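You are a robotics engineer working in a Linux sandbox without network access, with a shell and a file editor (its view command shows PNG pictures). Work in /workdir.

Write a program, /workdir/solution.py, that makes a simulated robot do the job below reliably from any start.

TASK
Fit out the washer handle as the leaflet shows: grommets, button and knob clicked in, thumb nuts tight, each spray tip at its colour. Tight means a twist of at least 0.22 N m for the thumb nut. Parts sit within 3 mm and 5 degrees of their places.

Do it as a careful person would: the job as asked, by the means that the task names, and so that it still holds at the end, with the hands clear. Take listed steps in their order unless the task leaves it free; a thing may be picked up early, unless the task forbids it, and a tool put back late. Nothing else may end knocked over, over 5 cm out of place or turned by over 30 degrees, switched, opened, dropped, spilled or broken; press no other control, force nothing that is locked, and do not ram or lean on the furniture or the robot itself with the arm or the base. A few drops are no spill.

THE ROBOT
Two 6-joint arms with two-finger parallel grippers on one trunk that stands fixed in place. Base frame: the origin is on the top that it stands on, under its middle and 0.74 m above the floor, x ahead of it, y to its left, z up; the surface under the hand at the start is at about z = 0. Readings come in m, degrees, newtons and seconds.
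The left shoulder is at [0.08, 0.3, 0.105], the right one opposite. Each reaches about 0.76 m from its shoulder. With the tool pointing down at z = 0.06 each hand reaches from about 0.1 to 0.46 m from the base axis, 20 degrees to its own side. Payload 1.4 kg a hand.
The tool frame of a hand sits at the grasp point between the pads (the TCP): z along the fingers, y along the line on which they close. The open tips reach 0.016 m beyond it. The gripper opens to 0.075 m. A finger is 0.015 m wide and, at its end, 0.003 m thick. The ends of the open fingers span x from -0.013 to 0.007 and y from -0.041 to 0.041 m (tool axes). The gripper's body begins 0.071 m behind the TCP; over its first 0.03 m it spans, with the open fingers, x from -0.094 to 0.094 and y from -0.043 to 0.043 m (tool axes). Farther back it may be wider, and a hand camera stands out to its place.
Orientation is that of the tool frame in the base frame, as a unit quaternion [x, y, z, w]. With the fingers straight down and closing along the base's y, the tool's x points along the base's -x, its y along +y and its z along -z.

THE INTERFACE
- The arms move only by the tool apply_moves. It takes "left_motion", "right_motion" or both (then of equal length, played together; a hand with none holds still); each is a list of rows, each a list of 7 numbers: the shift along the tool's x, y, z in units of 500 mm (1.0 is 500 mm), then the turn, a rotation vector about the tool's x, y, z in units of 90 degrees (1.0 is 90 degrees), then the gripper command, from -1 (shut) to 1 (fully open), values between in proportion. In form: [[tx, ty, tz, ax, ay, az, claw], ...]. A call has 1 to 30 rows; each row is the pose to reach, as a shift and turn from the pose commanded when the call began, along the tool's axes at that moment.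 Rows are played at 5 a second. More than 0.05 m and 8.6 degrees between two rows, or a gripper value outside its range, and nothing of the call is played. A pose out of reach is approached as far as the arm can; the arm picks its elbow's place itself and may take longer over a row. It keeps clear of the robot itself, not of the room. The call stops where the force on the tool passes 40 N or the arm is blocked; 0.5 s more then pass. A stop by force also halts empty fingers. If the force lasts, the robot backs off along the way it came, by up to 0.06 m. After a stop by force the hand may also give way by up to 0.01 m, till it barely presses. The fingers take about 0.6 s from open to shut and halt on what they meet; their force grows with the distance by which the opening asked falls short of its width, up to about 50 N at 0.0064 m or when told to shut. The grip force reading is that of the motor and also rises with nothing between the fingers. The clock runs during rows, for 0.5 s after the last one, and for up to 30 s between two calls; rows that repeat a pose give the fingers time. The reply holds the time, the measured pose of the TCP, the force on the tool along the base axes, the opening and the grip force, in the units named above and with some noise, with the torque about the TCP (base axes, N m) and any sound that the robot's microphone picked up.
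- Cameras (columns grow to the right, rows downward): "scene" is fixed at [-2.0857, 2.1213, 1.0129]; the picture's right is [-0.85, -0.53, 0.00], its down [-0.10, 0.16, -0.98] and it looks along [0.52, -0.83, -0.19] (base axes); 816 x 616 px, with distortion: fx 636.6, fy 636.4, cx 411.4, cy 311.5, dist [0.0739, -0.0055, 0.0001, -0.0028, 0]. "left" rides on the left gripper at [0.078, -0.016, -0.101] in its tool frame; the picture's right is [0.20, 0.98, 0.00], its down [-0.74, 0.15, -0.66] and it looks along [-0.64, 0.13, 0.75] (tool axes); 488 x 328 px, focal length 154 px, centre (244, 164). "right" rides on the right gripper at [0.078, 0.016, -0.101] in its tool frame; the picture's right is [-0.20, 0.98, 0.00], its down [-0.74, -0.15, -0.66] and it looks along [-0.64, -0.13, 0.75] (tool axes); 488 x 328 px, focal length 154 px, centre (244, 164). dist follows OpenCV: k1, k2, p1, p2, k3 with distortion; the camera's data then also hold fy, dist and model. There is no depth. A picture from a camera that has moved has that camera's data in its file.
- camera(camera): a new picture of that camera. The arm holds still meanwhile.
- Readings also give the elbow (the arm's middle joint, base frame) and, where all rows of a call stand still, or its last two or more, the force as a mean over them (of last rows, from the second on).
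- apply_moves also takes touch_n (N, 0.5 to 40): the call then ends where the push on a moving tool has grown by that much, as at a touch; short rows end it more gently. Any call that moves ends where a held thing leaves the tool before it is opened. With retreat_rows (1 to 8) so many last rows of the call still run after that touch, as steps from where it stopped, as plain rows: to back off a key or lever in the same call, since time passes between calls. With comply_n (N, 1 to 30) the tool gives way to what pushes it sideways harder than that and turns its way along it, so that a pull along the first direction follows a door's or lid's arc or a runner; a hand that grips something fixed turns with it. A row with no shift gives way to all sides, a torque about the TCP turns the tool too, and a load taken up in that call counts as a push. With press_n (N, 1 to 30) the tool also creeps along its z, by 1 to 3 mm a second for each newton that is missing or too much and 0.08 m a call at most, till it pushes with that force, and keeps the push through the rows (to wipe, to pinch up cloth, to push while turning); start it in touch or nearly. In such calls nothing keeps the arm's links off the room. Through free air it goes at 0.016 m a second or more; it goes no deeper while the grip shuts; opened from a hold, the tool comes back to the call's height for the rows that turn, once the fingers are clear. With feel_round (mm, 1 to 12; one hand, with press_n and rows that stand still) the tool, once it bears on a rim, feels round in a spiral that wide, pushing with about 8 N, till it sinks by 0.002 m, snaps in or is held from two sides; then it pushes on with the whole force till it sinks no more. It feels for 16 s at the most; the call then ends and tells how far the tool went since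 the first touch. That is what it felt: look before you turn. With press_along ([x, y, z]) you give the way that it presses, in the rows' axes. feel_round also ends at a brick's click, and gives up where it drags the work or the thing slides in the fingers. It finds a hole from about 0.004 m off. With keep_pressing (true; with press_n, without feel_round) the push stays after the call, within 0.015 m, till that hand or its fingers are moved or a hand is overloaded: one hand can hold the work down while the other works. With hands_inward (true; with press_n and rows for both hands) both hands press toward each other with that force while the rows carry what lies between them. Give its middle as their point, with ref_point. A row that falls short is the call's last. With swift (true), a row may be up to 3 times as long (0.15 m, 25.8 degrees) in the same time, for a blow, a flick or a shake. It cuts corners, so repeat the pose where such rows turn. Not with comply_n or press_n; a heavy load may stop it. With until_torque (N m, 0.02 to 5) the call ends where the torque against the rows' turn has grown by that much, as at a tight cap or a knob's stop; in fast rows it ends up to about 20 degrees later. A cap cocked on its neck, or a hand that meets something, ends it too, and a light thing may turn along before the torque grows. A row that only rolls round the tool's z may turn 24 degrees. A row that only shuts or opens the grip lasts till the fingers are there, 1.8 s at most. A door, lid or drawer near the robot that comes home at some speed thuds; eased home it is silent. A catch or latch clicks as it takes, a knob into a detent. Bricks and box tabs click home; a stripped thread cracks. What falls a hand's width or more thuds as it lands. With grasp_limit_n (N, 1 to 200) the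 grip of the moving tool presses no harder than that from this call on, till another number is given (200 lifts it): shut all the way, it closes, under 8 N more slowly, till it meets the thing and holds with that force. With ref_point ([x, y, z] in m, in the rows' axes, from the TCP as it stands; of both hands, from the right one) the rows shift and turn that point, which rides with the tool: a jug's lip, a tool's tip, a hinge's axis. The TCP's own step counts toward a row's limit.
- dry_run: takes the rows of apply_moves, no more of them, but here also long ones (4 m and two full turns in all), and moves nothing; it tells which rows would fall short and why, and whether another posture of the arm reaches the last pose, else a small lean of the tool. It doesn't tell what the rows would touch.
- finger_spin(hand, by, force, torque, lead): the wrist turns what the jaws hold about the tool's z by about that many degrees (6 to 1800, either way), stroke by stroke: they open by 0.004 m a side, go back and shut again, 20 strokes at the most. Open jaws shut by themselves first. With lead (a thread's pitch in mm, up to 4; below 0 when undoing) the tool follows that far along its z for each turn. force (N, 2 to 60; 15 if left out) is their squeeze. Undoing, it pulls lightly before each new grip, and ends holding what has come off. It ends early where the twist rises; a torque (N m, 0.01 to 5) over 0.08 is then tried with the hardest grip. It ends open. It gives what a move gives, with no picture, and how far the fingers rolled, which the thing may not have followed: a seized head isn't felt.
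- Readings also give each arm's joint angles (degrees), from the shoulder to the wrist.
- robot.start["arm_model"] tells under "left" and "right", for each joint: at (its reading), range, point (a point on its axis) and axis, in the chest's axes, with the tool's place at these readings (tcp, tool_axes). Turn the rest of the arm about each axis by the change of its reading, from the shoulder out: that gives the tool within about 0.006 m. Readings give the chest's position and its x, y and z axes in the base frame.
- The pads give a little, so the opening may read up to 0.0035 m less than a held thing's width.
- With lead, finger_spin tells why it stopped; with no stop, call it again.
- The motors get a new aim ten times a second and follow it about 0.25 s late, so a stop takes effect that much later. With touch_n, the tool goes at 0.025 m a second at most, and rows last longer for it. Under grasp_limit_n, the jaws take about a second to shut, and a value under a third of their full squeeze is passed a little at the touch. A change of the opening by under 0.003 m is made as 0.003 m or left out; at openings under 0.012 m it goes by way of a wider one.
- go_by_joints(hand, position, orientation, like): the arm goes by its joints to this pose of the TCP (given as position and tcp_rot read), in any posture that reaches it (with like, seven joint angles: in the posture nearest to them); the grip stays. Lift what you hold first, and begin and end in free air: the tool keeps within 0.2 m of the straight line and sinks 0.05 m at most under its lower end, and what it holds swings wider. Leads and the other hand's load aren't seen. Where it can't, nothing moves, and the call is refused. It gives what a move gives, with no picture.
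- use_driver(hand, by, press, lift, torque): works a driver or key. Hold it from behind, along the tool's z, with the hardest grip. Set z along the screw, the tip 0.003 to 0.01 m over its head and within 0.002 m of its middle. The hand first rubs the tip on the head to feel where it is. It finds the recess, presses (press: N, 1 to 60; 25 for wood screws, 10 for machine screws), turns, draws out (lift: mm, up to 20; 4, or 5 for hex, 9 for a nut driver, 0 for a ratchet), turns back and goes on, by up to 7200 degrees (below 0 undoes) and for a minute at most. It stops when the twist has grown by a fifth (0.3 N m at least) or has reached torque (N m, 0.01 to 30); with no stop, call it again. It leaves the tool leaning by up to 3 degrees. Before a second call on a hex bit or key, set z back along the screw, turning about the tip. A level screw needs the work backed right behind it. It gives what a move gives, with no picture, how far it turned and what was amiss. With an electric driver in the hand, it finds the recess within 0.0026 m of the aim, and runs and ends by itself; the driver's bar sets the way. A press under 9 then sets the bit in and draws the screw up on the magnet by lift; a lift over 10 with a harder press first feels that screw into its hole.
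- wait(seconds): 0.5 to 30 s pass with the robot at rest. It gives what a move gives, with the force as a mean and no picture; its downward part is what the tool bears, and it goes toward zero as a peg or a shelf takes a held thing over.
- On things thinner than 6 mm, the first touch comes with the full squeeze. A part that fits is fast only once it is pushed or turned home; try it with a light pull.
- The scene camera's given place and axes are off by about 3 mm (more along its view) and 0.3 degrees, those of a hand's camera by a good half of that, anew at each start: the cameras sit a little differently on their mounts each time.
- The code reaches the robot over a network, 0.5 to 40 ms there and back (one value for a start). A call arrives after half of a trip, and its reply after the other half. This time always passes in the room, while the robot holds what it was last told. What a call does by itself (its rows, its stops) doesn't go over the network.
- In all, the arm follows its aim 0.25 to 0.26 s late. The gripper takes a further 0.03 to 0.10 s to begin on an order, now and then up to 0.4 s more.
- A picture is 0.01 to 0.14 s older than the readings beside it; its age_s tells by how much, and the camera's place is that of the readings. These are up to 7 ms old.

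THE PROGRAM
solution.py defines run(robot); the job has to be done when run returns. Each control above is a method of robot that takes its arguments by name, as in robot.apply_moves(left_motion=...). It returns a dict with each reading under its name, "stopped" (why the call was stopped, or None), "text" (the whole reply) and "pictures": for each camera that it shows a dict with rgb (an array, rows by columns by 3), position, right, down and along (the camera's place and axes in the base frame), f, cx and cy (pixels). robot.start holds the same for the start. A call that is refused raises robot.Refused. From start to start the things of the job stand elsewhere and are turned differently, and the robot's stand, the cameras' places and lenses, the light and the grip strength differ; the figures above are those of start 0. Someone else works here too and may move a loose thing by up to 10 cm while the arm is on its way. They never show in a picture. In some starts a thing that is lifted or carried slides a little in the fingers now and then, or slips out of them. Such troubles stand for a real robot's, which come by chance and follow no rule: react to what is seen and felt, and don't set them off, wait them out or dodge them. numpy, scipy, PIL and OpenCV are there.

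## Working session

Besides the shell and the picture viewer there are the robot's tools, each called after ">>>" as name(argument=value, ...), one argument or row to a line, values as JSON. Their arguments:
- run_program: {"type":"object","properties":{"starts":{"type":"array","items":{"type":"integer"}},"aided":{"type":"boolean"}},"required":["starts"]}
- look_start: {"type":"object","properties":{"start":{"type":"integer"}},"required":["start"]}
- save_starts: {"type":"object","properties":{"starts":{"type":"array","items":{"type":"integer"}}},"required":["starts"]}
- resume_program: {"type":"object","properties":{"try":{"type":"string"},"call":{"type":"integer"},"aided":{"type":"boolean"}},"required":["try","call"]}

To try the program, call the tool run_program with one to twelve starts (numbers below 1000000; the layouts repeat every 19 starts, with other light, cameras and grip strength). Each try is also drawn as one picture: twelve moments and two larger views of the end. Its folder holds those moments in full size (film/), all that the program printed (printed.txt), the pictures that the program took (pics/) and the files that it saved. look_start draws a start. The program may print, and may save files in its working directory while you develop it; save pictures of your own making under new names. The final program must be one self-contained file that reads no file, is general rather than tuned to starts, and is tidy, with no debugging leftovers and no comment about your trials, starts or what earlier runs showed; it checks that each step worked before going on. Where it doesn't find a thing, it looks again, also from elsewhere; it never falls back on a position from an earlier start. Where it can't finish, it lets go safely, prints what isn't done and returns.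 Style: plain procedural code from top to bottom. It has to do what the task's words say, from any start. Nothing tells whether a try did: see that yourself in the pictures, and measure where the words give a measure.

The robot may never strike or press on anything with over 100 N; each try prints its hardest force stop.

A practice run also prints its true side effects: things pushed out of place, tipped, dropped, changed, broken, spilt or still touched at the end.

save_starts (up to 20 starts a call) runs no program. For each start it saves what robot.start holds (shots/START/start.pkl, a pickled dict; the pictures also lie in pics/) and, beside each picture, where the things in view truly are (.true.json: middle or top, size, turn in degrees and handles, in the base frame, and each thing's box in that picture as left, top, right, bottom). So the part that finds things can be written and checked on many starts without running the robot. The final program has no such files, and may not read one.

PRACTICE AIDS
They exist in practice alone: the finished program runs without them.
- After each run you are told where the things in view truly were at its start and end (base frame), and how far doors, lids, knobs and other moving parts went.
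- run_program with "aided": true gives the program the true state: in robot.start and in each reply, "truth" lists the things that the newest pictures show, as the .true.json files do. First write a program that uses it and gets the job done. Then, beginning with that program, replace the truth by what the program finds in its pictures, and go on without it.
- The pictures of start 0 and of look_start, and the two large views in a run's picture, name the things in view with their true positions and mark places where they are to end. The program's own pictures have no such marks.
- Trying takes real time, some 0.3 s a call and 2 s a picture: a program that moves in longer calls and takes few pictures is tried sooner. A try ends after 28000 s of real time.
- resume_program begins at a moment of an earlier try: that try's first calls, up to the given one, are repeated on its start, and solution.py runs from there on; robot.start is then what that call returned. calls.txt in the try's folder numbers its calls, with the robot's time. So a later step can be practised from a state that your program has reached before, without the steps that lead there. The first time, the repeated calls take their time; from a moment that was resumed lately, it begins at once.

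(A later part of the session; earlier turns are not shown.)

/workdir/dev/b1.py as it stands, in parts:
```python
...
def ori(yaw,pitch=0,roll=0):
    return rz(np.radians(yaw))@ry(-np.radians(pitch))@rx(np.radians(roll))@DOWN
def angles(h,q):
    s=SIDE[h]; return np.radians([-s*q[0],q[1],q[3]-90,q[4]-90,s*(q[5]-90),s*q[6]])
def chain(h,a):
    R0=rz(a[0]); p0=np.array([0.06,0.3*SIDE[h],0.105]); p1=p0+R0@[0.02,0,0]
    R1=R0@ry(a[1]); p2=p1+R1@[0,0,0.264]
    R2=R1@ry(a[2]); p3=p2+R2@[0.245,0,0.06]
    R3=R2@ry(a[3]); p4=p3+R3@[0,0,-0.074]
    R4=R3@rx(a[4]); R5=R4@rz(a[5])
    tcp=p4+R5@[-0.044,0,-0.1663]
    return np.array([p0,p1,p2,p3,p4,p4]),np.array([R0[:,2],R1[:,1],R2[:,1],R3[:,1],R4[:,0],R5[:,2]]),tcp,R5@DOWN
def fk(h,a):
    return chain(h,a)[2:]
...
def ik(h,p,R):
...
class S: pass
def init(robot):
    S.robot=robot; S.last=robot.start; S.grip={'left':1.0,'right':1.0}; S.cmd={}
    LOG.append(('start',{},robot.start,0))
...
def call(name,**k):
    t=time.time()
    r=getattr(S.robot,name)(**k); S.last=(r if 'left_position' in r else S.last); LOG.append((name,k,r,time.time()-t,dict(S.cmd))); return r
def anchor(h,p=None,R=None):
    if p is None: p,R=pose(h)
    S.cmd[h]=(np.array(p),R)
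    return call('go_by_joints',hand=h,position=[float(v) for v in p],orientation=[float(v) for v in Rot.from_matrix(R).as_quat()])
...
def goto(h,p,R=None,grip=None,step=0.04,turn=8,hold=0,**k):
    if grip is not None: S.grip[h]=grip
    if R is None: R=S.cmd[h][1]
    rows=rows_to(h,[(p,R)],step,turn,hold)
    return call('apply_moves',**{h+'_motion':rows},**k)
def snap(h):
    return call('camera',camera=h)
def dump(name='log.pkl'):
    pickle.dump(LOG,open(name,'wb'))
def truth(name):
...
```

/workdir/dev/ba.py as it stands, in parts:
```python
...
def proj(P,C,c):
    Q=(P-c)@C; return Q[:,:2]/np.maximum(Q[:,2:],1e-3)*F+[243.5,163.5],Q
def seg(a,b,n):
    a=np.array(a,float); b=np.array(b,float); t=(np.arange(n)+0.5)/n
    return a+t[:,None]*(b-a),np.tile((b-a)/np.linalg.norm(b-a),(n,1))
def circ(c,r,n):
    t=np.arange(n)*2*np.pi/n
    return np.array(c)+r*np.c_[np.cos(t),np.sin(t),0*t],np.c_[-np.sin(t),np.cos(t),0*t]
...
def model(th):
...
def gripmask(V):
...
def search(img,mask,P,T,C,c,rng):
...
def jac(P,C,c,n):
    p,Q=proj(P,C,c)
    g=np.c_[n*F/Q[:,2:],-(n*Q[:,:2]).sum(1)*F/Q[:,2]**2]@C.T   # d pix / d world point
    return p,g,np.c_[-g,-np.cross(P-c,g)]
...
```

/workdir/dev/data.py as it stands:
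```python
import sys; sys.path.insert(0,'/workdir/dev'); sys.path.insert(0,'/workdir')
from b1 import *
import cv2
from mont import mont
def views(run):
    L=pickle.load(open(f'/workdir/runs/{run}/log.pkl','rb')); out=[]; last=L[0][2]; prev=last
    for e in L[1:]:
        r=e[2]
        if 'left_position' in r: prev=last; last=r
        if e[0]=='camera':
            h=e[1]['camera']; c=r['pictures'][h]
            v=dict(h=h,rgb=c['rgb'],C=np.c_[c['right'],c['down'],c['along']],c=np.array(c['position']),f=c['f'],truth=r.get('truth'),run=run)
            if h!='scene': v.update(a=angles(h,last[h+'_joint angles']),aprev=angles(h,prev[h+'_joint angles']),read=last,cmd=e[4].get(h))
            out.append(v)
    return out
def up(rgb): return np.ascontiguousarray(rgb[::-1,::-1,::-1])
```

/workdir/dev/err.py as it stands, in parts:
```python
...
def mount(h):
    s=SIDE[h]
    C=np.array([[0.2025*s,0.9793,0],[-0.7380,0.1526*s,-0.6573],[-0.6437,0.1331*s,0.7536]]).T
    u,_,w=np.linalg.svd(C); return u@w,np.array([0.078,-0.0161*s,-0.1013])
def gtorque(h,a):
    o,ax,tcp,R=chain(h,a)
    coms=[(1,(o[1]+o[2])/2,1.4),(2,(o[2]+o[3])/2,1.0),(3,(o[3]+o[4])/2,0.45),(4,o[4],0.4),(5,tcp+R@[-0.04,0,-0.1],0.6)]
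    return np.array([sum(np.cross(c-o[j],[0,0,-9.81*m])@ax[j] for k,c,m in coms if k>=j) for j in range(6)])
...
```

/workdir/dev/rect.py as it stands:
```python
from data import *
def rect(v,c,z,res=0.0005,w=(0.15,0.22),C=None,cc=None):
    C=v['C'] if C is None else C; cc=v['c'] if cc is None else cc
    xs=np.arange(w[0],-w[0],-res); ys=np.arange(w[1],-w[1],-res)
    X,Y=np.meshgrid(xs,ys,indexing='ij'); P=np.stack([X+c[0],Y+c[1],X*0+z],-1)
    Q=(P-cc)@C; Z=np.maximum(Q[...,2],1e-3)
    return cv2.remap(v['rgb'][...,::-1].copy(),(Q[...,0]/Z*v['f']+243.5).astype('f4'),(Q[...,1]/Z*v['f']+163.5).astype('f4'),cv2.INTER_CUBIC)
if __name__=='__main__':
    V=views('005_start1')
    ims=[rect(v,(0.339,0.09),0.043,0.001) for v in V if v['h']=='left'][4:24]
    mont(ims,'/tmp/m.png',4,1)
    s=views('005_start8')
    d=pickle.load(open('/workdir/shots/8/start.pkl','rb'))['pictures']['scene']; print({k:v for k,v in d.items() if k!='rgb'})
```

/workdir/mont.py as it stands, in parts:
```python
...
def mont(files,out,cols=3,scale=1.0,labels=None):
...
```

```bash
cd /workdir; cat > dev/e3.py <<'E'
import sys; sys.path.insert(0,'/workdir/dev')
from b1 import *
def rd(h):
    a=angles(h,S.last[h+'_joint angles']); o,ax,tcp,R=chain(h,a); J=np.cross(ax,tcp-o).T
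    return a+np.linalg.solve(J.T@J/1e-4**2+np.eye(6)/np.radians(0.04)**2,J.T@(np.array(S.last[h+'_position'])-tcp)/1e-4**2)
def run(robot):
    init(robot); h='left'
    try:
        c=np.array(truth('washer handle')[0]['centre'])
        p=np.array([c[0]-0.03,c[1]+0.11,0.1]); R=ori(-20,10)
        anchor(h,p,R); a0=ik(h,p,R); goto(h,p,R,grip=-1,hold=3)
        for k in list(np.arange(0,2.1,0.25))+list(np.arange(1.75,-2.1,-0.25))+[-2,-2,0,0]:
            u=a0+np.radians(k)*np.array([1,1,-1,1,1,1]); r=goto(h,*fk(h,u))
            print('%5.2f'%k,np.degrees(rd(h)-a0).round(2),r[h+'_ft_force'],r[h+'_torque'])
        print('press')
        for z in [0.08,0.07,0.06,0.055,0.05,0.045,0.04,0.035,0.03,0.025,0.02,0.015,0.01,0.0]:
            p[2]=z; r=goto(h,p,R,hold=2); u=ik(h,p,R)
            print(z,r[h+'_position'],np.degrees(u-rd(h)).round(2),r[h+'_ft_force'],r[h+'_torque'],r['stopped'])
            if r['stopped'] or r[h+'_ft_force'][2]>25: break
        snap(h)
        p[2]=0.1; r=goto(h,p,R,hold=2); print(r[h+'_position'],p)
        p[2]=0.02; r=goto(h,p,R,touch_n=4,step=0.01); print(r['text'])
        r=call('apply_moves',left_motion=[[0,0,0,0,0,0,-1]]*3); print(r[h+'_position'],r[h+'_ft_force'])
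        r=call('apply_moves',left_motion=[[0,0,0,0,0,0,-1]]*10,press_n=15); print(r['text'][:330],r['text'][-300:]); snap(h)
        r=call('apply_moves',left_motion=[[0,0,0,0,0,0,-1]]*3); print(r[h+'_position'],r[h+'_ft_force'])
        r=call('apply_moves',left_motion=[[0,0,-0.08,0,0,0,-1]]*3); print(r[h+'_position'],r[h+'_ft_force'])
    finally:
        dump()
E
cp dev/e3.py solution.py
```

```text
(no output)
```

>>> run_program(
  starts=[1],
  aided=true,
)

```text
start 1: the program ran to its end; ended at 45 s after 49 calls; force stops 0; side effects: none; picture: runs/006_start1/film.png
truly, at the start (base frame, m): washer handle middle [0.339, 0.09, 0.037], turned -90.0 degrees; spray tip middle [0.325, -0.296, 0.029], turned -104.0 degrees; spray tip middle [0.408, -0.229, 0.033], turned 10.0 degrees; spray tip middle [0.131, -0.238, 0.017], turned 179.0 degrees; spray tip middle [0.36, -0.25, 0.033], turned -90.0 degrees; spray tip middle [0.262, -0.229, 0.033], turned -50.0 degrees; hose hook middle [0.152, 0.416, 0.035], turned 71.0 degrees; gun holder middle [0.383, 0.35, 0.038], turned -90.0 degrees; tip cleaner middle [0.393, -0.295, 0.033], turned 14.0 degrees; grommet middle [0.219, -0.145, 0.02], turned -176.0 degrees; grommet middle [0.308, -0.211, 0.02], turned -176.0 degrees; grommet middle [0.335, -0.17, 0.02], turned -90.0 degrees; grommet middle [0.395, -0.17, 0.02], turned -90.0 degrees; grommet middle [0.438, -0.173, 0.02], turned -15.0 degrees; thumb nut middle [0.26, 0.511, 0.021], turned 60.0 degrees; thumb nut middle [0.301, 0.44, 0.021], turned -27.0 degrees
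truly, at the end (base frame, m): washer handle middle [0.339, 0.09, 0.037], turned -90.0 degrees; spray tip middle [0.325, -0.296, 0.029], turned -104.0 degrees; spray tip middle [0.408, -0.228, 0.033], turned 10.0 degrees; spray tip middle [0.131, -0.238, 0.017], turned 179.0 degrees; spray tip middle [0.36, -0.25, 0.033], turned -90.0 degrees; spray tip middle [0.262, -0.229, 0.033], turned -49.0 degrees; hose hook middle [0.152, 0.416, 0.035], turned 71.0 degrees; gun holder middle [0.383, 0.35, 0.038], turned -90.0 degrees; tip cleaner middle [0.393, -0.295, 0.033], turned 14.0 degrees; grommet middle [0.219, -0.145, 0.02], turned -176.0 degrees; grommet middle [0.308, -0.211, 0.02], turned -176.0 degrees; grommet middle [0.335, -0.17, 0.02], turned -90.0 degrees; grommet middle [0.395, -0.17, 0.02], turned -90.0 degrees; grommet middle [0.438, -0.173, 0.02], turned -15.0 degrees; thumb nut middle [0.26, 0.511, 0.021], turned 60.0 degrees; thumb nut middle [0.301, 0.44, 0.021], turned -27.0 degrees
079, 0.197, 0.0624] [ 0.32  1.03  0.69 -1.05  0.71  0.46] [-0.9, -0.9, 5.9] [0.04, 0.1, -0.05] None
0.05 [0.3079, 0.1969, 0.0622] [ 0.33  1.34  1.5  -2.15  0.72  0.46] [0.1, -0.4, 9.5] [0.05, 0.12, -0.04] None
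0.045 [0.3079, 0.1969, 0.062] [ 0.33  1.71  2.26 -3.23  0.72  0.46] [1.4, -1.0, 13.2] [0.08, 0.15, -0.08] None
0.04 [0.3078, 0.1968, 0.0617] [ 0.34  2.29  2.79 -4.11  0.73  0.45] [-0.5, -1.7, 17.2] [0.17, 0.15, -0.04] None
0.035 [0.3077, 0.1967, 0.0615] [ 0.35  3.05  3.18 -4.87  0.73  0.35] [0.3, -1.5, 19.2] [0.11, 0.2, -0.08] None
0.03 [0.3076, 0.1968, 0.0613] [ 0.34  3.95  3.41 -5.49  0.73  0.35] [-1.3, -0.5, 23.7] [0.14, 0.17, -0.08] None
0.025 [0.3074, 0.197, 0.0604] [ 0.33  4.45  3.87 -6.36  0.72  0.36] [-3.0, 0.1, 26.5] [0.17, 0.17, -0.02] None
[0.3077, 0.1973, 0.095] [0.309 0.2   0.1  ]
clock: 38.9
left_position: [0.3071, 0.1972, 0.0626]
left_tcp_rot: [0.179, 0.98, -0.022, 0.089]
left_ft_force: [-0.8, 0.6, 0.2]
left_torque: [-0.02, -0.02, -0.02]
left_gripper_width: 0.0
left_grip_force: 38.1
left_joint angles: [22.1, 0.6, 0.0, 117.4, 51.5, 89.5, 1.4]
left_elbow: [0.0809, 0.2911, 0.369]
right_position: [0.3981, -0.2948, 0.1219]
right_tcp_rot: [-0.008, 1.0, 0.006, -0.011]
right_ft_force: [0.1, -0.5, 0.4]
right_torque: [-0.02, 0.0, 0.0]
right_gripper_width: 0.075
right_grip_force: 0.0
right_joint angles: [0.6, 25.9, 0.0, 73.6, 81.7, 89.3, -0.3]
right_elbow: [0.195, -0.2989, 0.3418]
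left joints allow a turn about the tool's z of: [120.0, -120.0]
chest position: [-0.0, 0.0002, 0.1052]
chest axes: [[1.0, 0.0, 0.0], [0.0, 1.0, 0.0], [0.0, 0.0, 1.0]]
stopped in row 6 (left hand): the force on the tool changed by as much as was asked; the commanded pose now lies on the row's line, as far along as the tool got
[0.3077, 0.1981, 0.0628] [-2.1, 0.4, -1.7]
clock: 42.5
left_position: [0.3078, 0.198, 0.0615]
left_tcp_rot: [0.177, 0.98, -0.02, 0.089]
left_ft_force: [-1.7, -0.5, 17.4]
left_mean force: [-1.64, -0.24, 12.78]
left_torque: [0.1, 0.17, -0.07]
left_gripper_width: 0.0
left_grip_force: 38.7
left_joint angles: [22.1, 0.7, 0.0, 117.5, 51.2, 89.9, 1.6]
left_elbow: [0.0818, 0.290 ight_grip_force: 0.1
right_joint angles: [0.6, 25.9, 0.0, 73.6, 81.7, 89.3, -0.3]
right_elbow: [0.195, -0.2989, 0.3418]
left joints allow a turn about the tool's z of: [120.0, -120.0]
chest position: [-0.0, 0.0002, 0.1052]
chest axes: [[1.0, 0.0, 0.0002], [0.0, 1.0, 0.0001], [-0.0002, -0.0001, 1.0]]
[0.3078, 0.198, 0.0615] [-2.0, -1.0, 18.6]
[0.3026, 0.2002, 0.07] [0.2, 1.1, -2.9]
```

```bash
cd /workdir; head -52 $(ls -d runs/* | tail -1)/printed.txt
```

```text
 0.00 [ 0.01  0.55 -0.39  0.39 -0.59 -0.36] [4.3, -1.1, 2.3] [-0.03, 0.1, -0.02]
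 0.25 [ 0.07  0.58 -0.4   0.35 -0.32 -0.26] [1.3, -1.0, 1.1] [-0.06, 0.07, -0.06]
 0.50 [ 0.17  0.64 -0.42  0.38 -0.32 -0.25] [0.4, -1.0, 0.2] [-0.05, 0.04, -0.06]
 0.75 [ 0.38  0.64 -0.41  0.39 -0.11  0.14] [-1.7, -0.9, -0.6] [-0.08, 0.0, -0.06]
 1.00 [ 0.51  0.65 -0.42  0.46  0.31  0.44] [-3.2, -0.3, -2.4] [-0.1, -0.02, -0.05]
 1.25 [ 0.7   0.61 -0.41  0.61  0.6   0.84] [-4.6, 0.9, -3.3] [-0.1, -0.06, -0.1]
 1.50 [ 0.76  0.66 -0.44  0.84  1.07  1.15] [-4.0, 0.8, -1.5] [-0.09, -0.04, -0.05]
 1.75 [ 1.22  1.21 -1.04  1.28  1.11  1.24] [-5.0, 0.9, -3.0] [-0.07, 0.0, -0.03]
 2.00 [ 1.49  1.19 -1.06  1.39  1.2   1.44] [-2.4, -0.2, -1.9] [-0.07, 0.0, -0.05]
 1.75 [ 1.44  1.22 -1.1   1.41  1.27  1.45] [-2.3, 0.1, -2.2] [-0.06, -0.02, -0.04]
 1.50 [ 1.47  1.22 -1.1   1.41  1.18  1.44] [-3.8, 0.8, -1.7] [-0.04, 0.02, 0.04]
 1.25 [ 1.41  1.19 -1.13  1.41  1.1   1.44] [-1.8, -0.3, -0.2] [0.0, 0.0, 0.03]
 1.00 [ 1.26  1.15 -1.09  1.39  1.08  1.45] [0.8, -0.1, 0.4] [0.01, 0.01, 0.04]
 0.75 [ 1.15  1.15 -1.09  1.39  1.07  1.25] [0.6, 0.5, -0.7] [0.02, 0.0, 0.0]
 0.50 [ 1.09  1.15 -1.12  1.26  0.99  0.84] [3.4, -0.2, 1.8] [0.06, 0.04, 0.05]
 0.25 [ 0.71  1.11 -1.05  1.08  1.    0.74] [3.7, -0.4, 1.9] [0.08, 0.06, 0.05]
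 0.00 [ 0.43  1.04 -0.6   0.59  0.72  0.43] [5.2, -1.7, 1.1] [0.09, 0.07, 0.04]
-0.25 [ 0.2   0.62 -0.35  0.46  0.4   0.24] [4.7, -1.2, 2.4] [0.09, 0.04, 0.03]
-0.50 [-0.17  0.42  0.    0.11  0.22  0.14] [4.7, -1.3, 1.6] [0.04, 0.07, 0.07]
-0.75 [-0.29  0.31  0.05 -0.13 -0.1  -0.16] [3.8, -1.0, 2.0] [0.06, 0.06, 0.02]
-1.00 [-0.46 -0.16  0.37 -0.24 -0.28 -0.47] [3.6, -0.6, 1.2] [0.06, 0.04, 0.06]
-1.25 [-0.8  -0.3   0.63 -0.53 -0.5  -0.76] [4.8, -1.6, 2.0] [0.07, 0.03, 0.05]
-1.50 [-0.93 -0.37  0.78 -0.81 -0.72 -0.96] [4.1, -0.8, 1.3] [0.07, 0.06, 0.04]
-1.75 [-1.32 -0.66  0.9  -1.01 -1.01 -1.16] [5.7, -1.9, 2.0] [0.1, 0.03, 0.05]
-2.00 [-1.65 -0.88  1.2  -1.39 -1.23 -1.35] [5.3, -1.0, 1.3] [0.07, 0.01, 0.09]
-2.00 [-1.66 -0.86  1.2  -1.4  -1.24 -1.35] [4.4, -1.7, 1.8] [0.08, 0.01, 0.06]
-2.00 [-1.66 -0.89  1.24 -1.44 -1.24 -1.35] [4.8, -1.6, 1.1] [0.06, 0.06, 0.06]
 0.00 [-0.32 -0.56  0.61 -0.6  -0.91 -0.76] [-4.4, 1.4, -1.9] [-0.06, 0.0, -0.05]
 0.00 [-0.31 -0.56  0.59 -0.32 -0.8  -0.66] [-4.0, 0.8, -2.6] [-0.06, -0.02, -0.04]
press
0.08 [0.3089, 0.1966, 0.0861] [ 0.33  0.54  0.87 -0.78  0.72  0.56] [1.2, -1.3, 1.7] [-0.03, 0.08, -0.04] None
0.07 [0.3088, 0.1964, 0.0764] [ 0.35  0.79  0.69 -0.66  0.73  0.55] [-0.1, -0.9, 3.5] [-0.03, 0.1, -0.07] None
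0.06 [0.3089, 0.1967, 0.0666] [ 0.31  0.87  0.64 -0.69  0.71  0.56] [0.4, -0.4, 2.5] [-0.07, 0.09, -0.05] None
0.055 [0.3079, 0.197, 0.0624] [ 0.32  1.03  0.69 -1.05  0.71  0.46] [-0.9, -0.9, 5.9] [0.04, 0.1, -0.05] None
0.05 [0.3079, 0.1969, 0.0622] [ 0.33  1.34  1.5  -2.15  0.72  0.46] [0.1, -0.4, 9.5] [0.05, 0.12, -0.04] None
0.045 [0.3079, 0.1969, 0.062] [ 0.33  1.71  2.26 -3.23  0.72  0.46] [1.4, -1.0, 13.2] [0.08, 0.15, -0.08] None
0.04 [0.3078, 0.1968, 0.0617] [ 0.34  2.29  2.79 -4.11  0.73  0.45] [-0.5, -1.7, 17.2] [0.17, 0.15, -0.04] None
0.035 [0.3077, 0.1967, 0.0615] [ 0.35  3.05  3.18 -4.87  0.73  0.35] [0.3, -1.5, 19.2] [0.11, 0.2, -0.08] None
0.03 [0.3076, 0.1968, 0.0613] [ 0.34  3.95  3.41 -5.49  0.73  0.35] [-1.3, -0.5, 23.7] [0.14, 0.17, -0.08] None
0.025 [0.3074, 0.197, 0.0604] [ 0.33  4.45  3.87 -6.36  0.72  0.36] [-3.0, 0.1, 26.5] [0.17, 0.17, -0.02] None
[0.3077, 0.1973, 0.095] [0.309 0.2   0.1  ]
clock: 38.9
left_position: [0.3071, 0.1972, 0.0626]
left_tcp_rot: [0.179, 0.98, -0.022, 0.089]
left_ft_force: [-0.8, 0.6, 0.2]
left_torque: [-0.02, -0.02, -0.02]
left_gripper_width: 0.0
left_grip_force: 38.1
left_joint angles: [22.1, 0.6, 0.0, 117.4, 51.5, 89.5, 1.4]
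left_elbow: [0.0809, 0.2911, 0.369]
right_position: [0.3981, -0.2948, 0.1219]
right_tcp_rot: [-0.008, 1.0, 0.006, -0.011]
```

```bash
cd /workdir/dev
cat > ba2.py <<'E'
from ba import *
import err
from scipy.optimize import least_squares
V0,th=pickle.load(open('ba.pkl','rb')); V0=[v for v in V0 if v['good'] and v['rms']<0.2 and v['n']>130]
K=np.radians([0,0.05,0.1,0.6,1.5,0]); B=np.radians([-0.13,-0.05,-0.02,-0.04,-0.08,-0.08])
def campose(v,x):
    h=v['h']; Cm,cm=err.mount(h); R=v['C']@Cm.T; ar=ik(h,v['c']-R@cm,R)
    p,R=fk(h,ar+x[:6]+K*err.gtorque(h,ar)+B*np.sign(v['a']-v['aprev']))
    Rb=Rot.from_rotvec(x[15:18]).as_matrix()
    return Rb@R@Rot.from_rotvec(x[9:12]).as_matrix()@Cm,Rb@(p+R@(cm+x[6:9])-np.array([v['cen']['centre'][0]-0.024,v['cen']['centre'][1],0.043]))+x[12:15]
V=[]
for s in (1,0,3,8):
    W=views(f'005_start{s}'); m=gripmask(W); cen=[t for t in W[0]['truth'] if t['name']=='washer handle'][0]
    for h in('left','right'):
        G=[v for v in V0 if v['run']==W[0]['run'] and v['h']==h]
        def res(x):
            o=[]
            for v in G:
                C,c=campose(v,x); o.append(np.r_[(c-v['cp'])*2000,np.degrees(Rot.from_matrix(C@v['Cp'].T).as_rotvec())*7])
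            return np.r_[np.ravel(o),x[:6]*20,x[6:9]*500,x[9:12]*400,x[12:15]*100,x[15:]*[100,100,50]]
        r=least_squares(res,np.zeros(18),loss='soft_l1'); x=r.x
        print(s,h,np.degrees(x[:6]).round(2),(x[6:9]*1e3).round(1),(x[12:15]*1e3).round(1),np.degrees(x[15:]).round(2),np.median(abs(r.fun[:-18])).round(2))
        for v in W:
            if v['h']==h: v['mask']=m[h]; v['cen']=cen; v['Cp'],v['cp']=campose(v,x); V.append(v)
pickle.dump(V,open('ba2.pkl','wb'))
ims=[]
for i in (26,27,29,0,1,52+27):
    v=V[i]; im=rect(v,(0.02,0.3*SIDE[v['h']]),-0.031,0.0007,(0.2,0.17),v['Cp'],v['cp']); ims.append(im)
mont(ims,'/tmp/m.png',3,1.2)
E
python3 ba2.py
```

```text
1 left [-0.06  0.2   0.28 -0.25  0.29 -1.85] [2.4 1.2 0.8] [ 3.4 -2.4  2.8] [ 0.1  -0.8  -0.03] 0.37
1 right [-0.41 -0.25 -0.62  1.51  0.44 -4.48] [ 0.7 -0.7 -0.7] [ 3.  -2.8 -4.6] [-0.04 -0.3   0.36] 0.41
0 left [-0.13 -0.2  -0.25  4.65 -0.11 -1.27] [ 0.8  1.2 -0.2] [20.1  1.  -6.5] [-0.09 -0.18 -0.2 ] 0.36
0 right [ 0.61  0.54 -0.68  0.92 -1.67  1.32] [ 0.3 -0.7  2.1] [3.2 3.6 0.9] [ 0.21 -0.58  0.34] 0.47
3 left [-0.18  0.38 -0.73 -2.42 -0.53 -0.32] [ 0.  -1.6 -2.5] [-8.6  0.8  0.3] [-0.15 -0.7   0.41] 0.34
3 right [ 0.22  0.18 -0.49 -1.81  0.43  2.02] [-0.4  0.6  2.3] [-5.7 -0.9 -0.2] [-0.11 -0.8  -0.24] 0.43
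8 left [-0.18 -0.21  1.09  1.14  0.25  0.61] [-0.7  0.8 -0.6] [10.8  1.2 -0.7] [ 0.15 -0.47 -0.48] 0.42
8 right [-0.84 -0.26 -0.36  1.38  1.04  0.32] [-1.2  1.1  0.1] [ 2.4  2.6 -4.6] [ 0.01 -0.33 -0.06] 0.42
```

View /tmp/m.png

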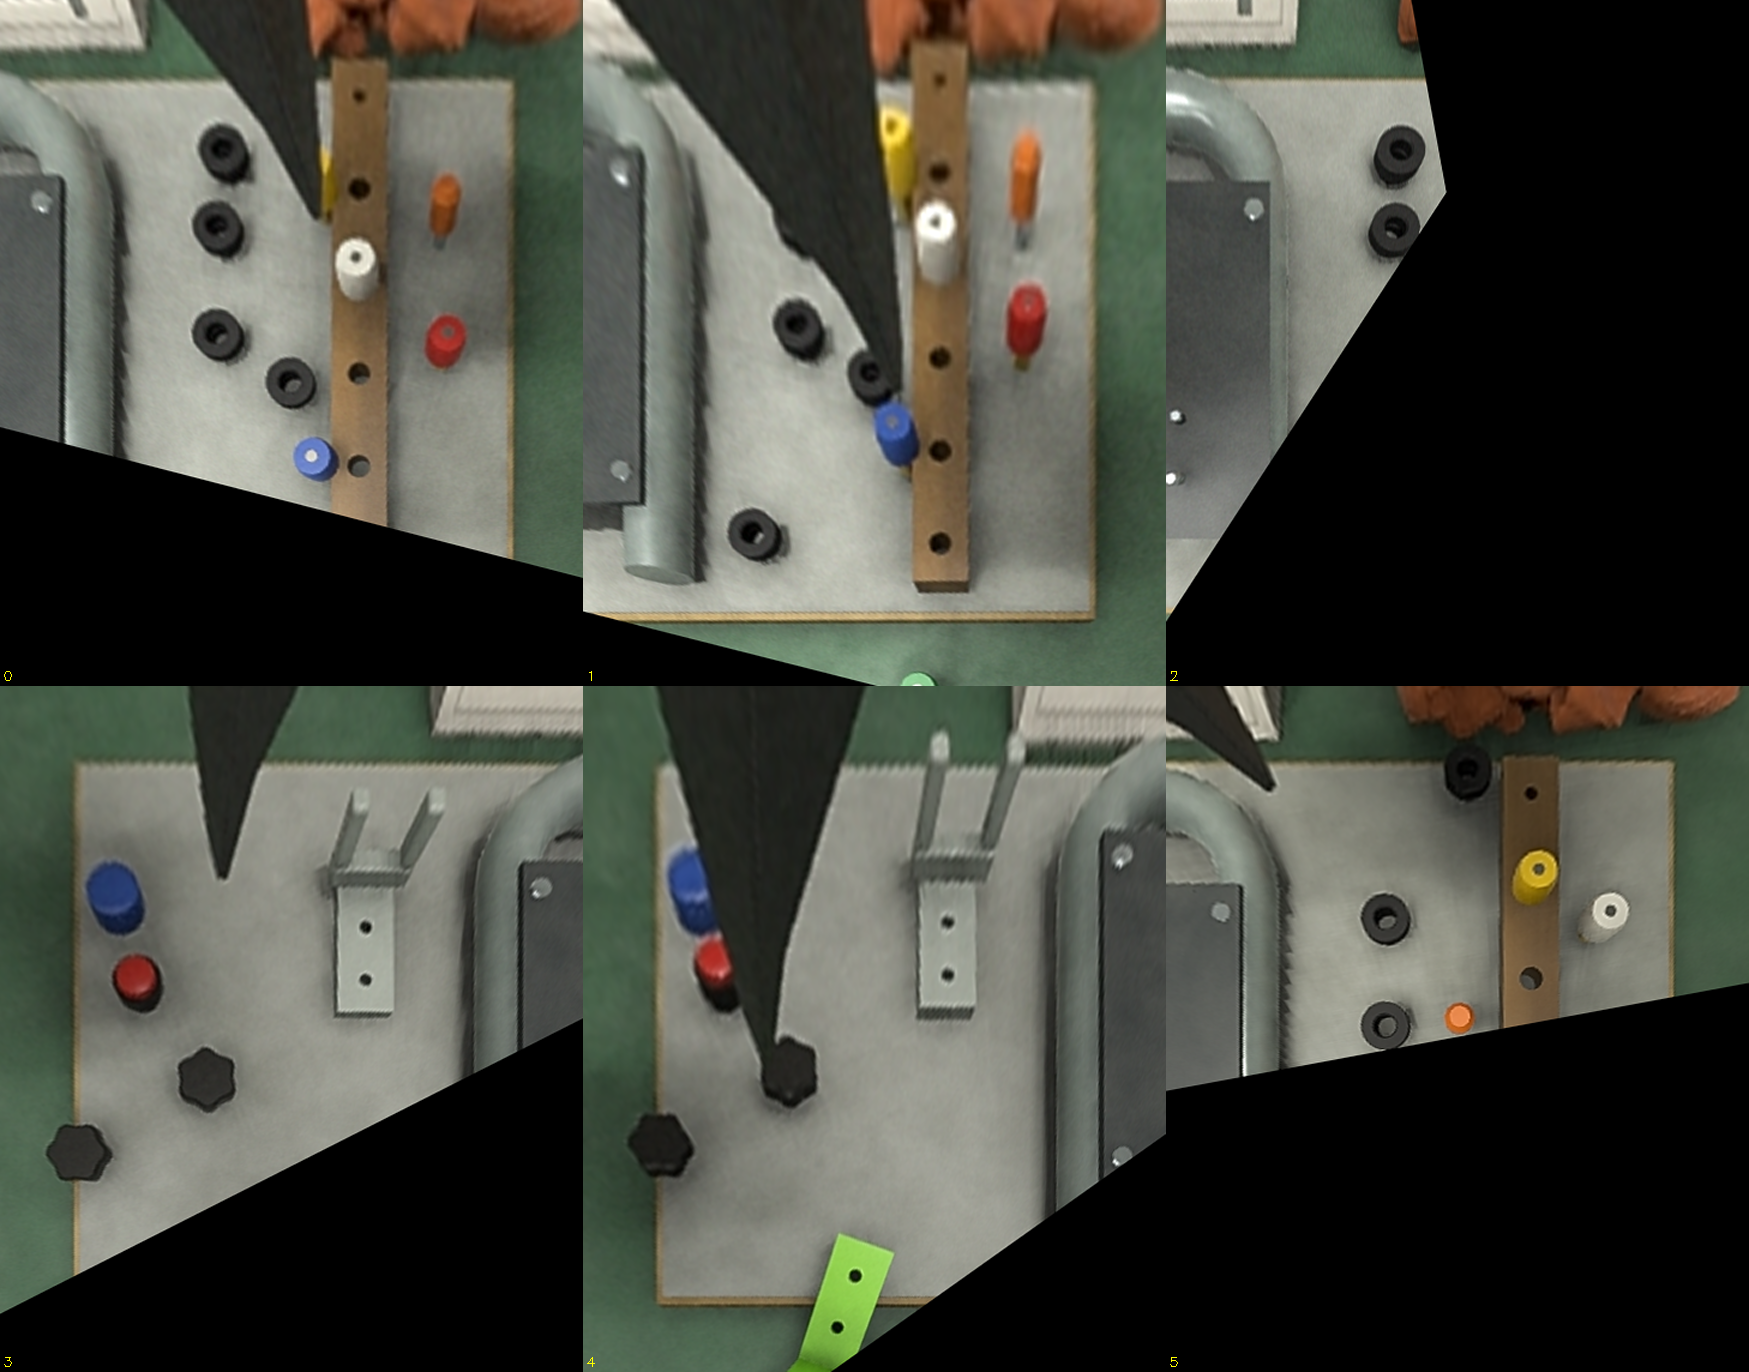

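```bash
cd /workdir/dev; cat > shp.py <<'E'
from ba import *
def blocked(P,eye,solids,eps=0.0003):
    D=eye-P; hit=np.zeros(len(P),bool)
    for s in solids:
        if s[0]=='box':
            lo=np.array(s[1])+eps; hi=np.array(s[2])-eps
            with np.errstate(divide='ignore',invalid='ignore'):
                a=(lo-P)/D; b=(hi-P)/D
            t0=np.minimum(a,b).max(1); t1=np.maximum(a,b).min(1)
        elif s[0]=='cyl':
            _,x,y,r,z0,z1=s; q=P[:,:2]-[x,y]; d=D[:,:2]; A=(d*d).sum(1)+1e-12; Bq=(q*d).sum(1); disc=Bq*Bq-A*((q*q).sum(1)-(r-eps)**2)
            rt=np.sqrt(np.maximum(disc,0)); a=(z0+eps-P[:,2])/(D[:,2]+1e-12); b=(z1-eps-P[:,2])/(D[:,2]+1e-12)
            t0=np.maximum((-Bq-rt)/A,np.minimum(a,b)); t1=np.where(disc>0,np.minimum((-Bq+rt)/A,np.maximum(a,b)),-1)
        else: continue
        hit|=(t1>np.maximum(t0,0))&(t0<1)
    return hit
def edges(shape,eye,ref=None,gap=0.002):
    L=[]
    for s,s0 in zip(shape,ref or shape):
        if s[0]=='box':
            lo,hi=np.array(s[1]),np.array(s[2])
            for k in range(3):
                n=max(1,min(30,int((s0[2][k]-s0[1][k])/gap)))
                for i in(0,1):
                    for j in(0,1):
                        a=lo.copy(); a[(k+1)%3]=(lo,hi)[i][(k+1)%3]; a[(k+2)%3]=(lo,hi)[j][(k+2)%3]; b=a.copy(); b[k]=hi[k]; L.append(seg(a,b,n))
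        elif s[0]=='cyl':
            _,x,y,r,z0,z1=s; n=max(8,int(6.3*s0[3]/gap)); L+=[circ([x,y,z0],r,n),circ([x,y,z1],r,n)]
            d=np.hypot(eye[0]-x,eye[1]-y); az=np.arctan2(eye[1]-y,eye[0]-x)
            for sg in(-1,1):
                a=az+sg*np.arccos(min(r/d,1)); L.append(seg([x+r*np.cos(a),y+r*np.sin(a),z0],[x+r*np.cos(a),y+r*np.sin(a),z1],max(1,int((s0[5]-s0[4])/gap))))
        elif s[0]=='rim': L.append(circ([s[1],s[2],s[4]],s[3],max(8,int(6.3*s0[3]/gap))))
        elif s[0]=='line': L.append(seg(s[1],s[2],s[3]))
    return np.vstack([l[0] for l in L]),np.vstack([l[1] for l in L])
def draw(v,P,C,c,k=2,col=(255,0,255),im=None):
    if im is None: im=cv2.resize(np.ascontiguousarray(v['rgb'][...,::-1]),None,fx=k,fy=k,interpolation=cv2.INTER_CUBIC)
    p,Q=proj(P,C,c)
    for x in p[Q[:,2]>0.01]:
        x=((x+0.5)*k-0.5).round().astype(int)
        if 0<=x[0]<im.shape[1] and 0<=x[1]<im.shape[0]: im[x[1]:x[1]+1+k//4,x[0]:x[0]+1+k//4]=col
    return im
E
cat > ba3.py <<'E'
from shp import *
V=pickle.load(open('ba2.pkl','rb')); thp=pickle.load(open('ba.pkl','rb'))[1]
thp[:]=[0.09,0.19,0.06,0.00945,0.0334,0.00785,0.0204,0.0005,-0.04,0.065,0.0102,-0.04,-0.065,0.0033,0.0765,0.180,0.0034,0.0014]
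PP,PT=model(thp); PP,PT=PP[:-32],PT[:-32]
par=dict(bx0=-0.137,bx1=0.175,by0=-0.424,by1=0.426,bz=-0.031,kx0=-0.125,kx1=0.165,ky=-0.34,kw=0.014,kz=-0.011,hr=0.0055,hx=-0.105,sx=-0.062,sy=0.155,sr=0.003,sz=0.024,px=-0.032,py=0.155,pr=0.003,pz=0.011,nx=-0.04,nr=0.003,nz=0.011,vx=0.078,vy=0.178,vr=0.004,vz=0.001)
names=list(par); th=np.array(list(par.values()))
def shape(th):
    g=dict(zip(names,th)); globals().update(g)
    S=[('line',(bx0,by0,bz),(bx0,by1,bz),60),('line',(bx1,by0,bz),(bx1,by1,bz),60),('line',(bx0,by0,bz),(bx1,by0,bz),30),('line',(bx0,by1,bz),(bx1,by1,bz),30),('box',(kx0,ky-kw,bz),(kx1,ky+kw,kz))]
    S+=[('rim',hx+0.05*i,ky,hr,kz) for i in range(5)]
    for s in(-1,1): S+=[('cyl',sx,s*sy,sr,0,sz),('cyl',px,s*py,pr,0,pz),('rim',vx,s*vy,vr,vz),('rim',-vx,s*vy,vr,vz)]
    return S+[('cyl',nx,0,nr,0,nz)]
occ=[('box',(-0.09,-0.19,-0.004),(0.09,0.19,0)),('box',(-0.12,-0.207,-0.031),(0.167,0.207,-0.005))]
ref=shape(th)
for outer in range(8):
    sh=shape(th); shs=[shape(th+np.eye(len(th))[k]*1e-6) for k in range(len(th))]
    H=np.eye(len(th))*1e4; b=np.zeros(len(th)); rs=[]
    for v in V[::2]:
        c0,C0=v.setdefault('c0',v['cp']),v.setdefault('C0',v['Cp']); C,c=v['Cp'],v['cp']
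        P,T=edges(sh,c,ref); vis=~blocked(P,c,sh+occ); dP=[np.vstack([PP*0,(edges(s,c,ref)[0]-P)[vis]/1e-6]) for s in shs]; P=np.vstack([PP,P[vis]]); T=np.vstack([PT,T[vis]])
        rng=4 if outer<3 else 2.5 if outer<5 else 1.5
        ok,q,n,w=search(v['rgb'].astype('f4'),v['mask'],P,T,C,c,rng)
        if ok.sum()<30: continue
        for it in range(3):
            p,g,J=jac(P[ok],C,c,n[ok]); r=((q[ok]-p)*n[ok]).sum(1); W=w[ok]/(1+(r/(rng*0.25))**2)
            Pr=np.diag([1/0.001**2]*3+[1/0.004**2]*3); e=np.r_[c0-c,Rot.from_matrix(C0@C.T).as_rotvec()]
            A=J.T@(J*W[:,None])+Pr; d=np.linalg.solve(A,J.T@(W*r)+Pr@e); c=c+d[:3]; C=Rot.from_rotvec(d[3:]).as_matrix()@C
        v['Cp'],v['cp']=C,c; v['P']=P; rs.append(np.median(abs(r)))
        K=np.array([(g*d[ok]).sum(1) for d in dP]).T; B=J.T@(K*W[:,None]); X=np.linalg.solve(A,B)
        H+=K.T@(K*W[:,None])-B.T@X; b+=K.T@(W*r)-X.T@(J.T@(W*r)+Pr@e)
    th=th+np.linalg.solve(H,b)
    if outer>3: print(len(rs),np.median(rs).round(3),' '.join('%s=%.1f'%(k,x*1e3) for k,x in zip(names,th)))
mont([draw(v,v['P'],v['Cp'],v['cp'],3)[::-1,::-1][400:].copy() for v in (V[26],V[6],V[40])],'/tmp/m.png',1,1)
E
python3 ba3.py
```

```text
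102 0.235 bx0=-139.2 bx1=176.8 by0=-427.6 by1=427.0 bz=-34.1 kx0=-124.4 kx1=165.3 ky=-340.0 kw=14.9 kz=-14.2 hr=6.0 hx=-104.8 sx=-61.0 sy=148.9 sr=1.1 sz=25.3 px=-30.6 py=149.0 pr=1.0 pz=8.7 nx=-39.8 nr=2.6 nz=10.9 vx=76.1 vy=180.1 vr=2.8 vz=0.8
102 0.189 bx0=-139.2 bx1=176.9 by0=-427.7 by1=427.1 bz=-34.2 kx0=-124.5 kx1=165.3 ky=-340.2 kw=14.9 kz=-14.3 hr=6.0 hx=-104.8 sx=-61.0 sy=148.7 sr=1.0 sz=25.3 px=-30.6 py=148.8 pr=0.9 pz=8.7 nx=-39.8 nr=2.7 nz=10.9 vx=76.1 vy=180.1 vr=2.9 vz=0.8
102 0.181 bx0=-139.3 bx1=176.9 by0=-427.8 by1=427.1 bz=-34.3 kx0=-124.5 kx1=165.3 ky=-340.3 kw=14.9 kz=-14.3 hr=5.9 hx=-104.8 sx=-61.0 sy=148.6 sr=0.9 sz=25.3 px=-30.6 py=148.6 pr=0.8 pz=8.8 nx=-39.8 nr=2.7 nz=10.9 vx=76.0 vy=180.2 vr=2.9 vz=0.8
102 0.18 bx0=-139.4 bx1=177.0 by0=-427.9 by1=427.2 bz=-34.3 kx0=-124.6 kx1=165.4 ky=-340.4 kw=14.9 kz=-14.4 hr=5.9 hx=-104.8 sx=-61.0 sy=148.4 sr=0.8 sz=25.3 px=-30.7 py=148.4 pr=0.6 pz=8.9 nx=-39.9 nr=2.7 nz=10.9 vx=76.0 vy=180.3 vr=3.0 vz=0.7
```

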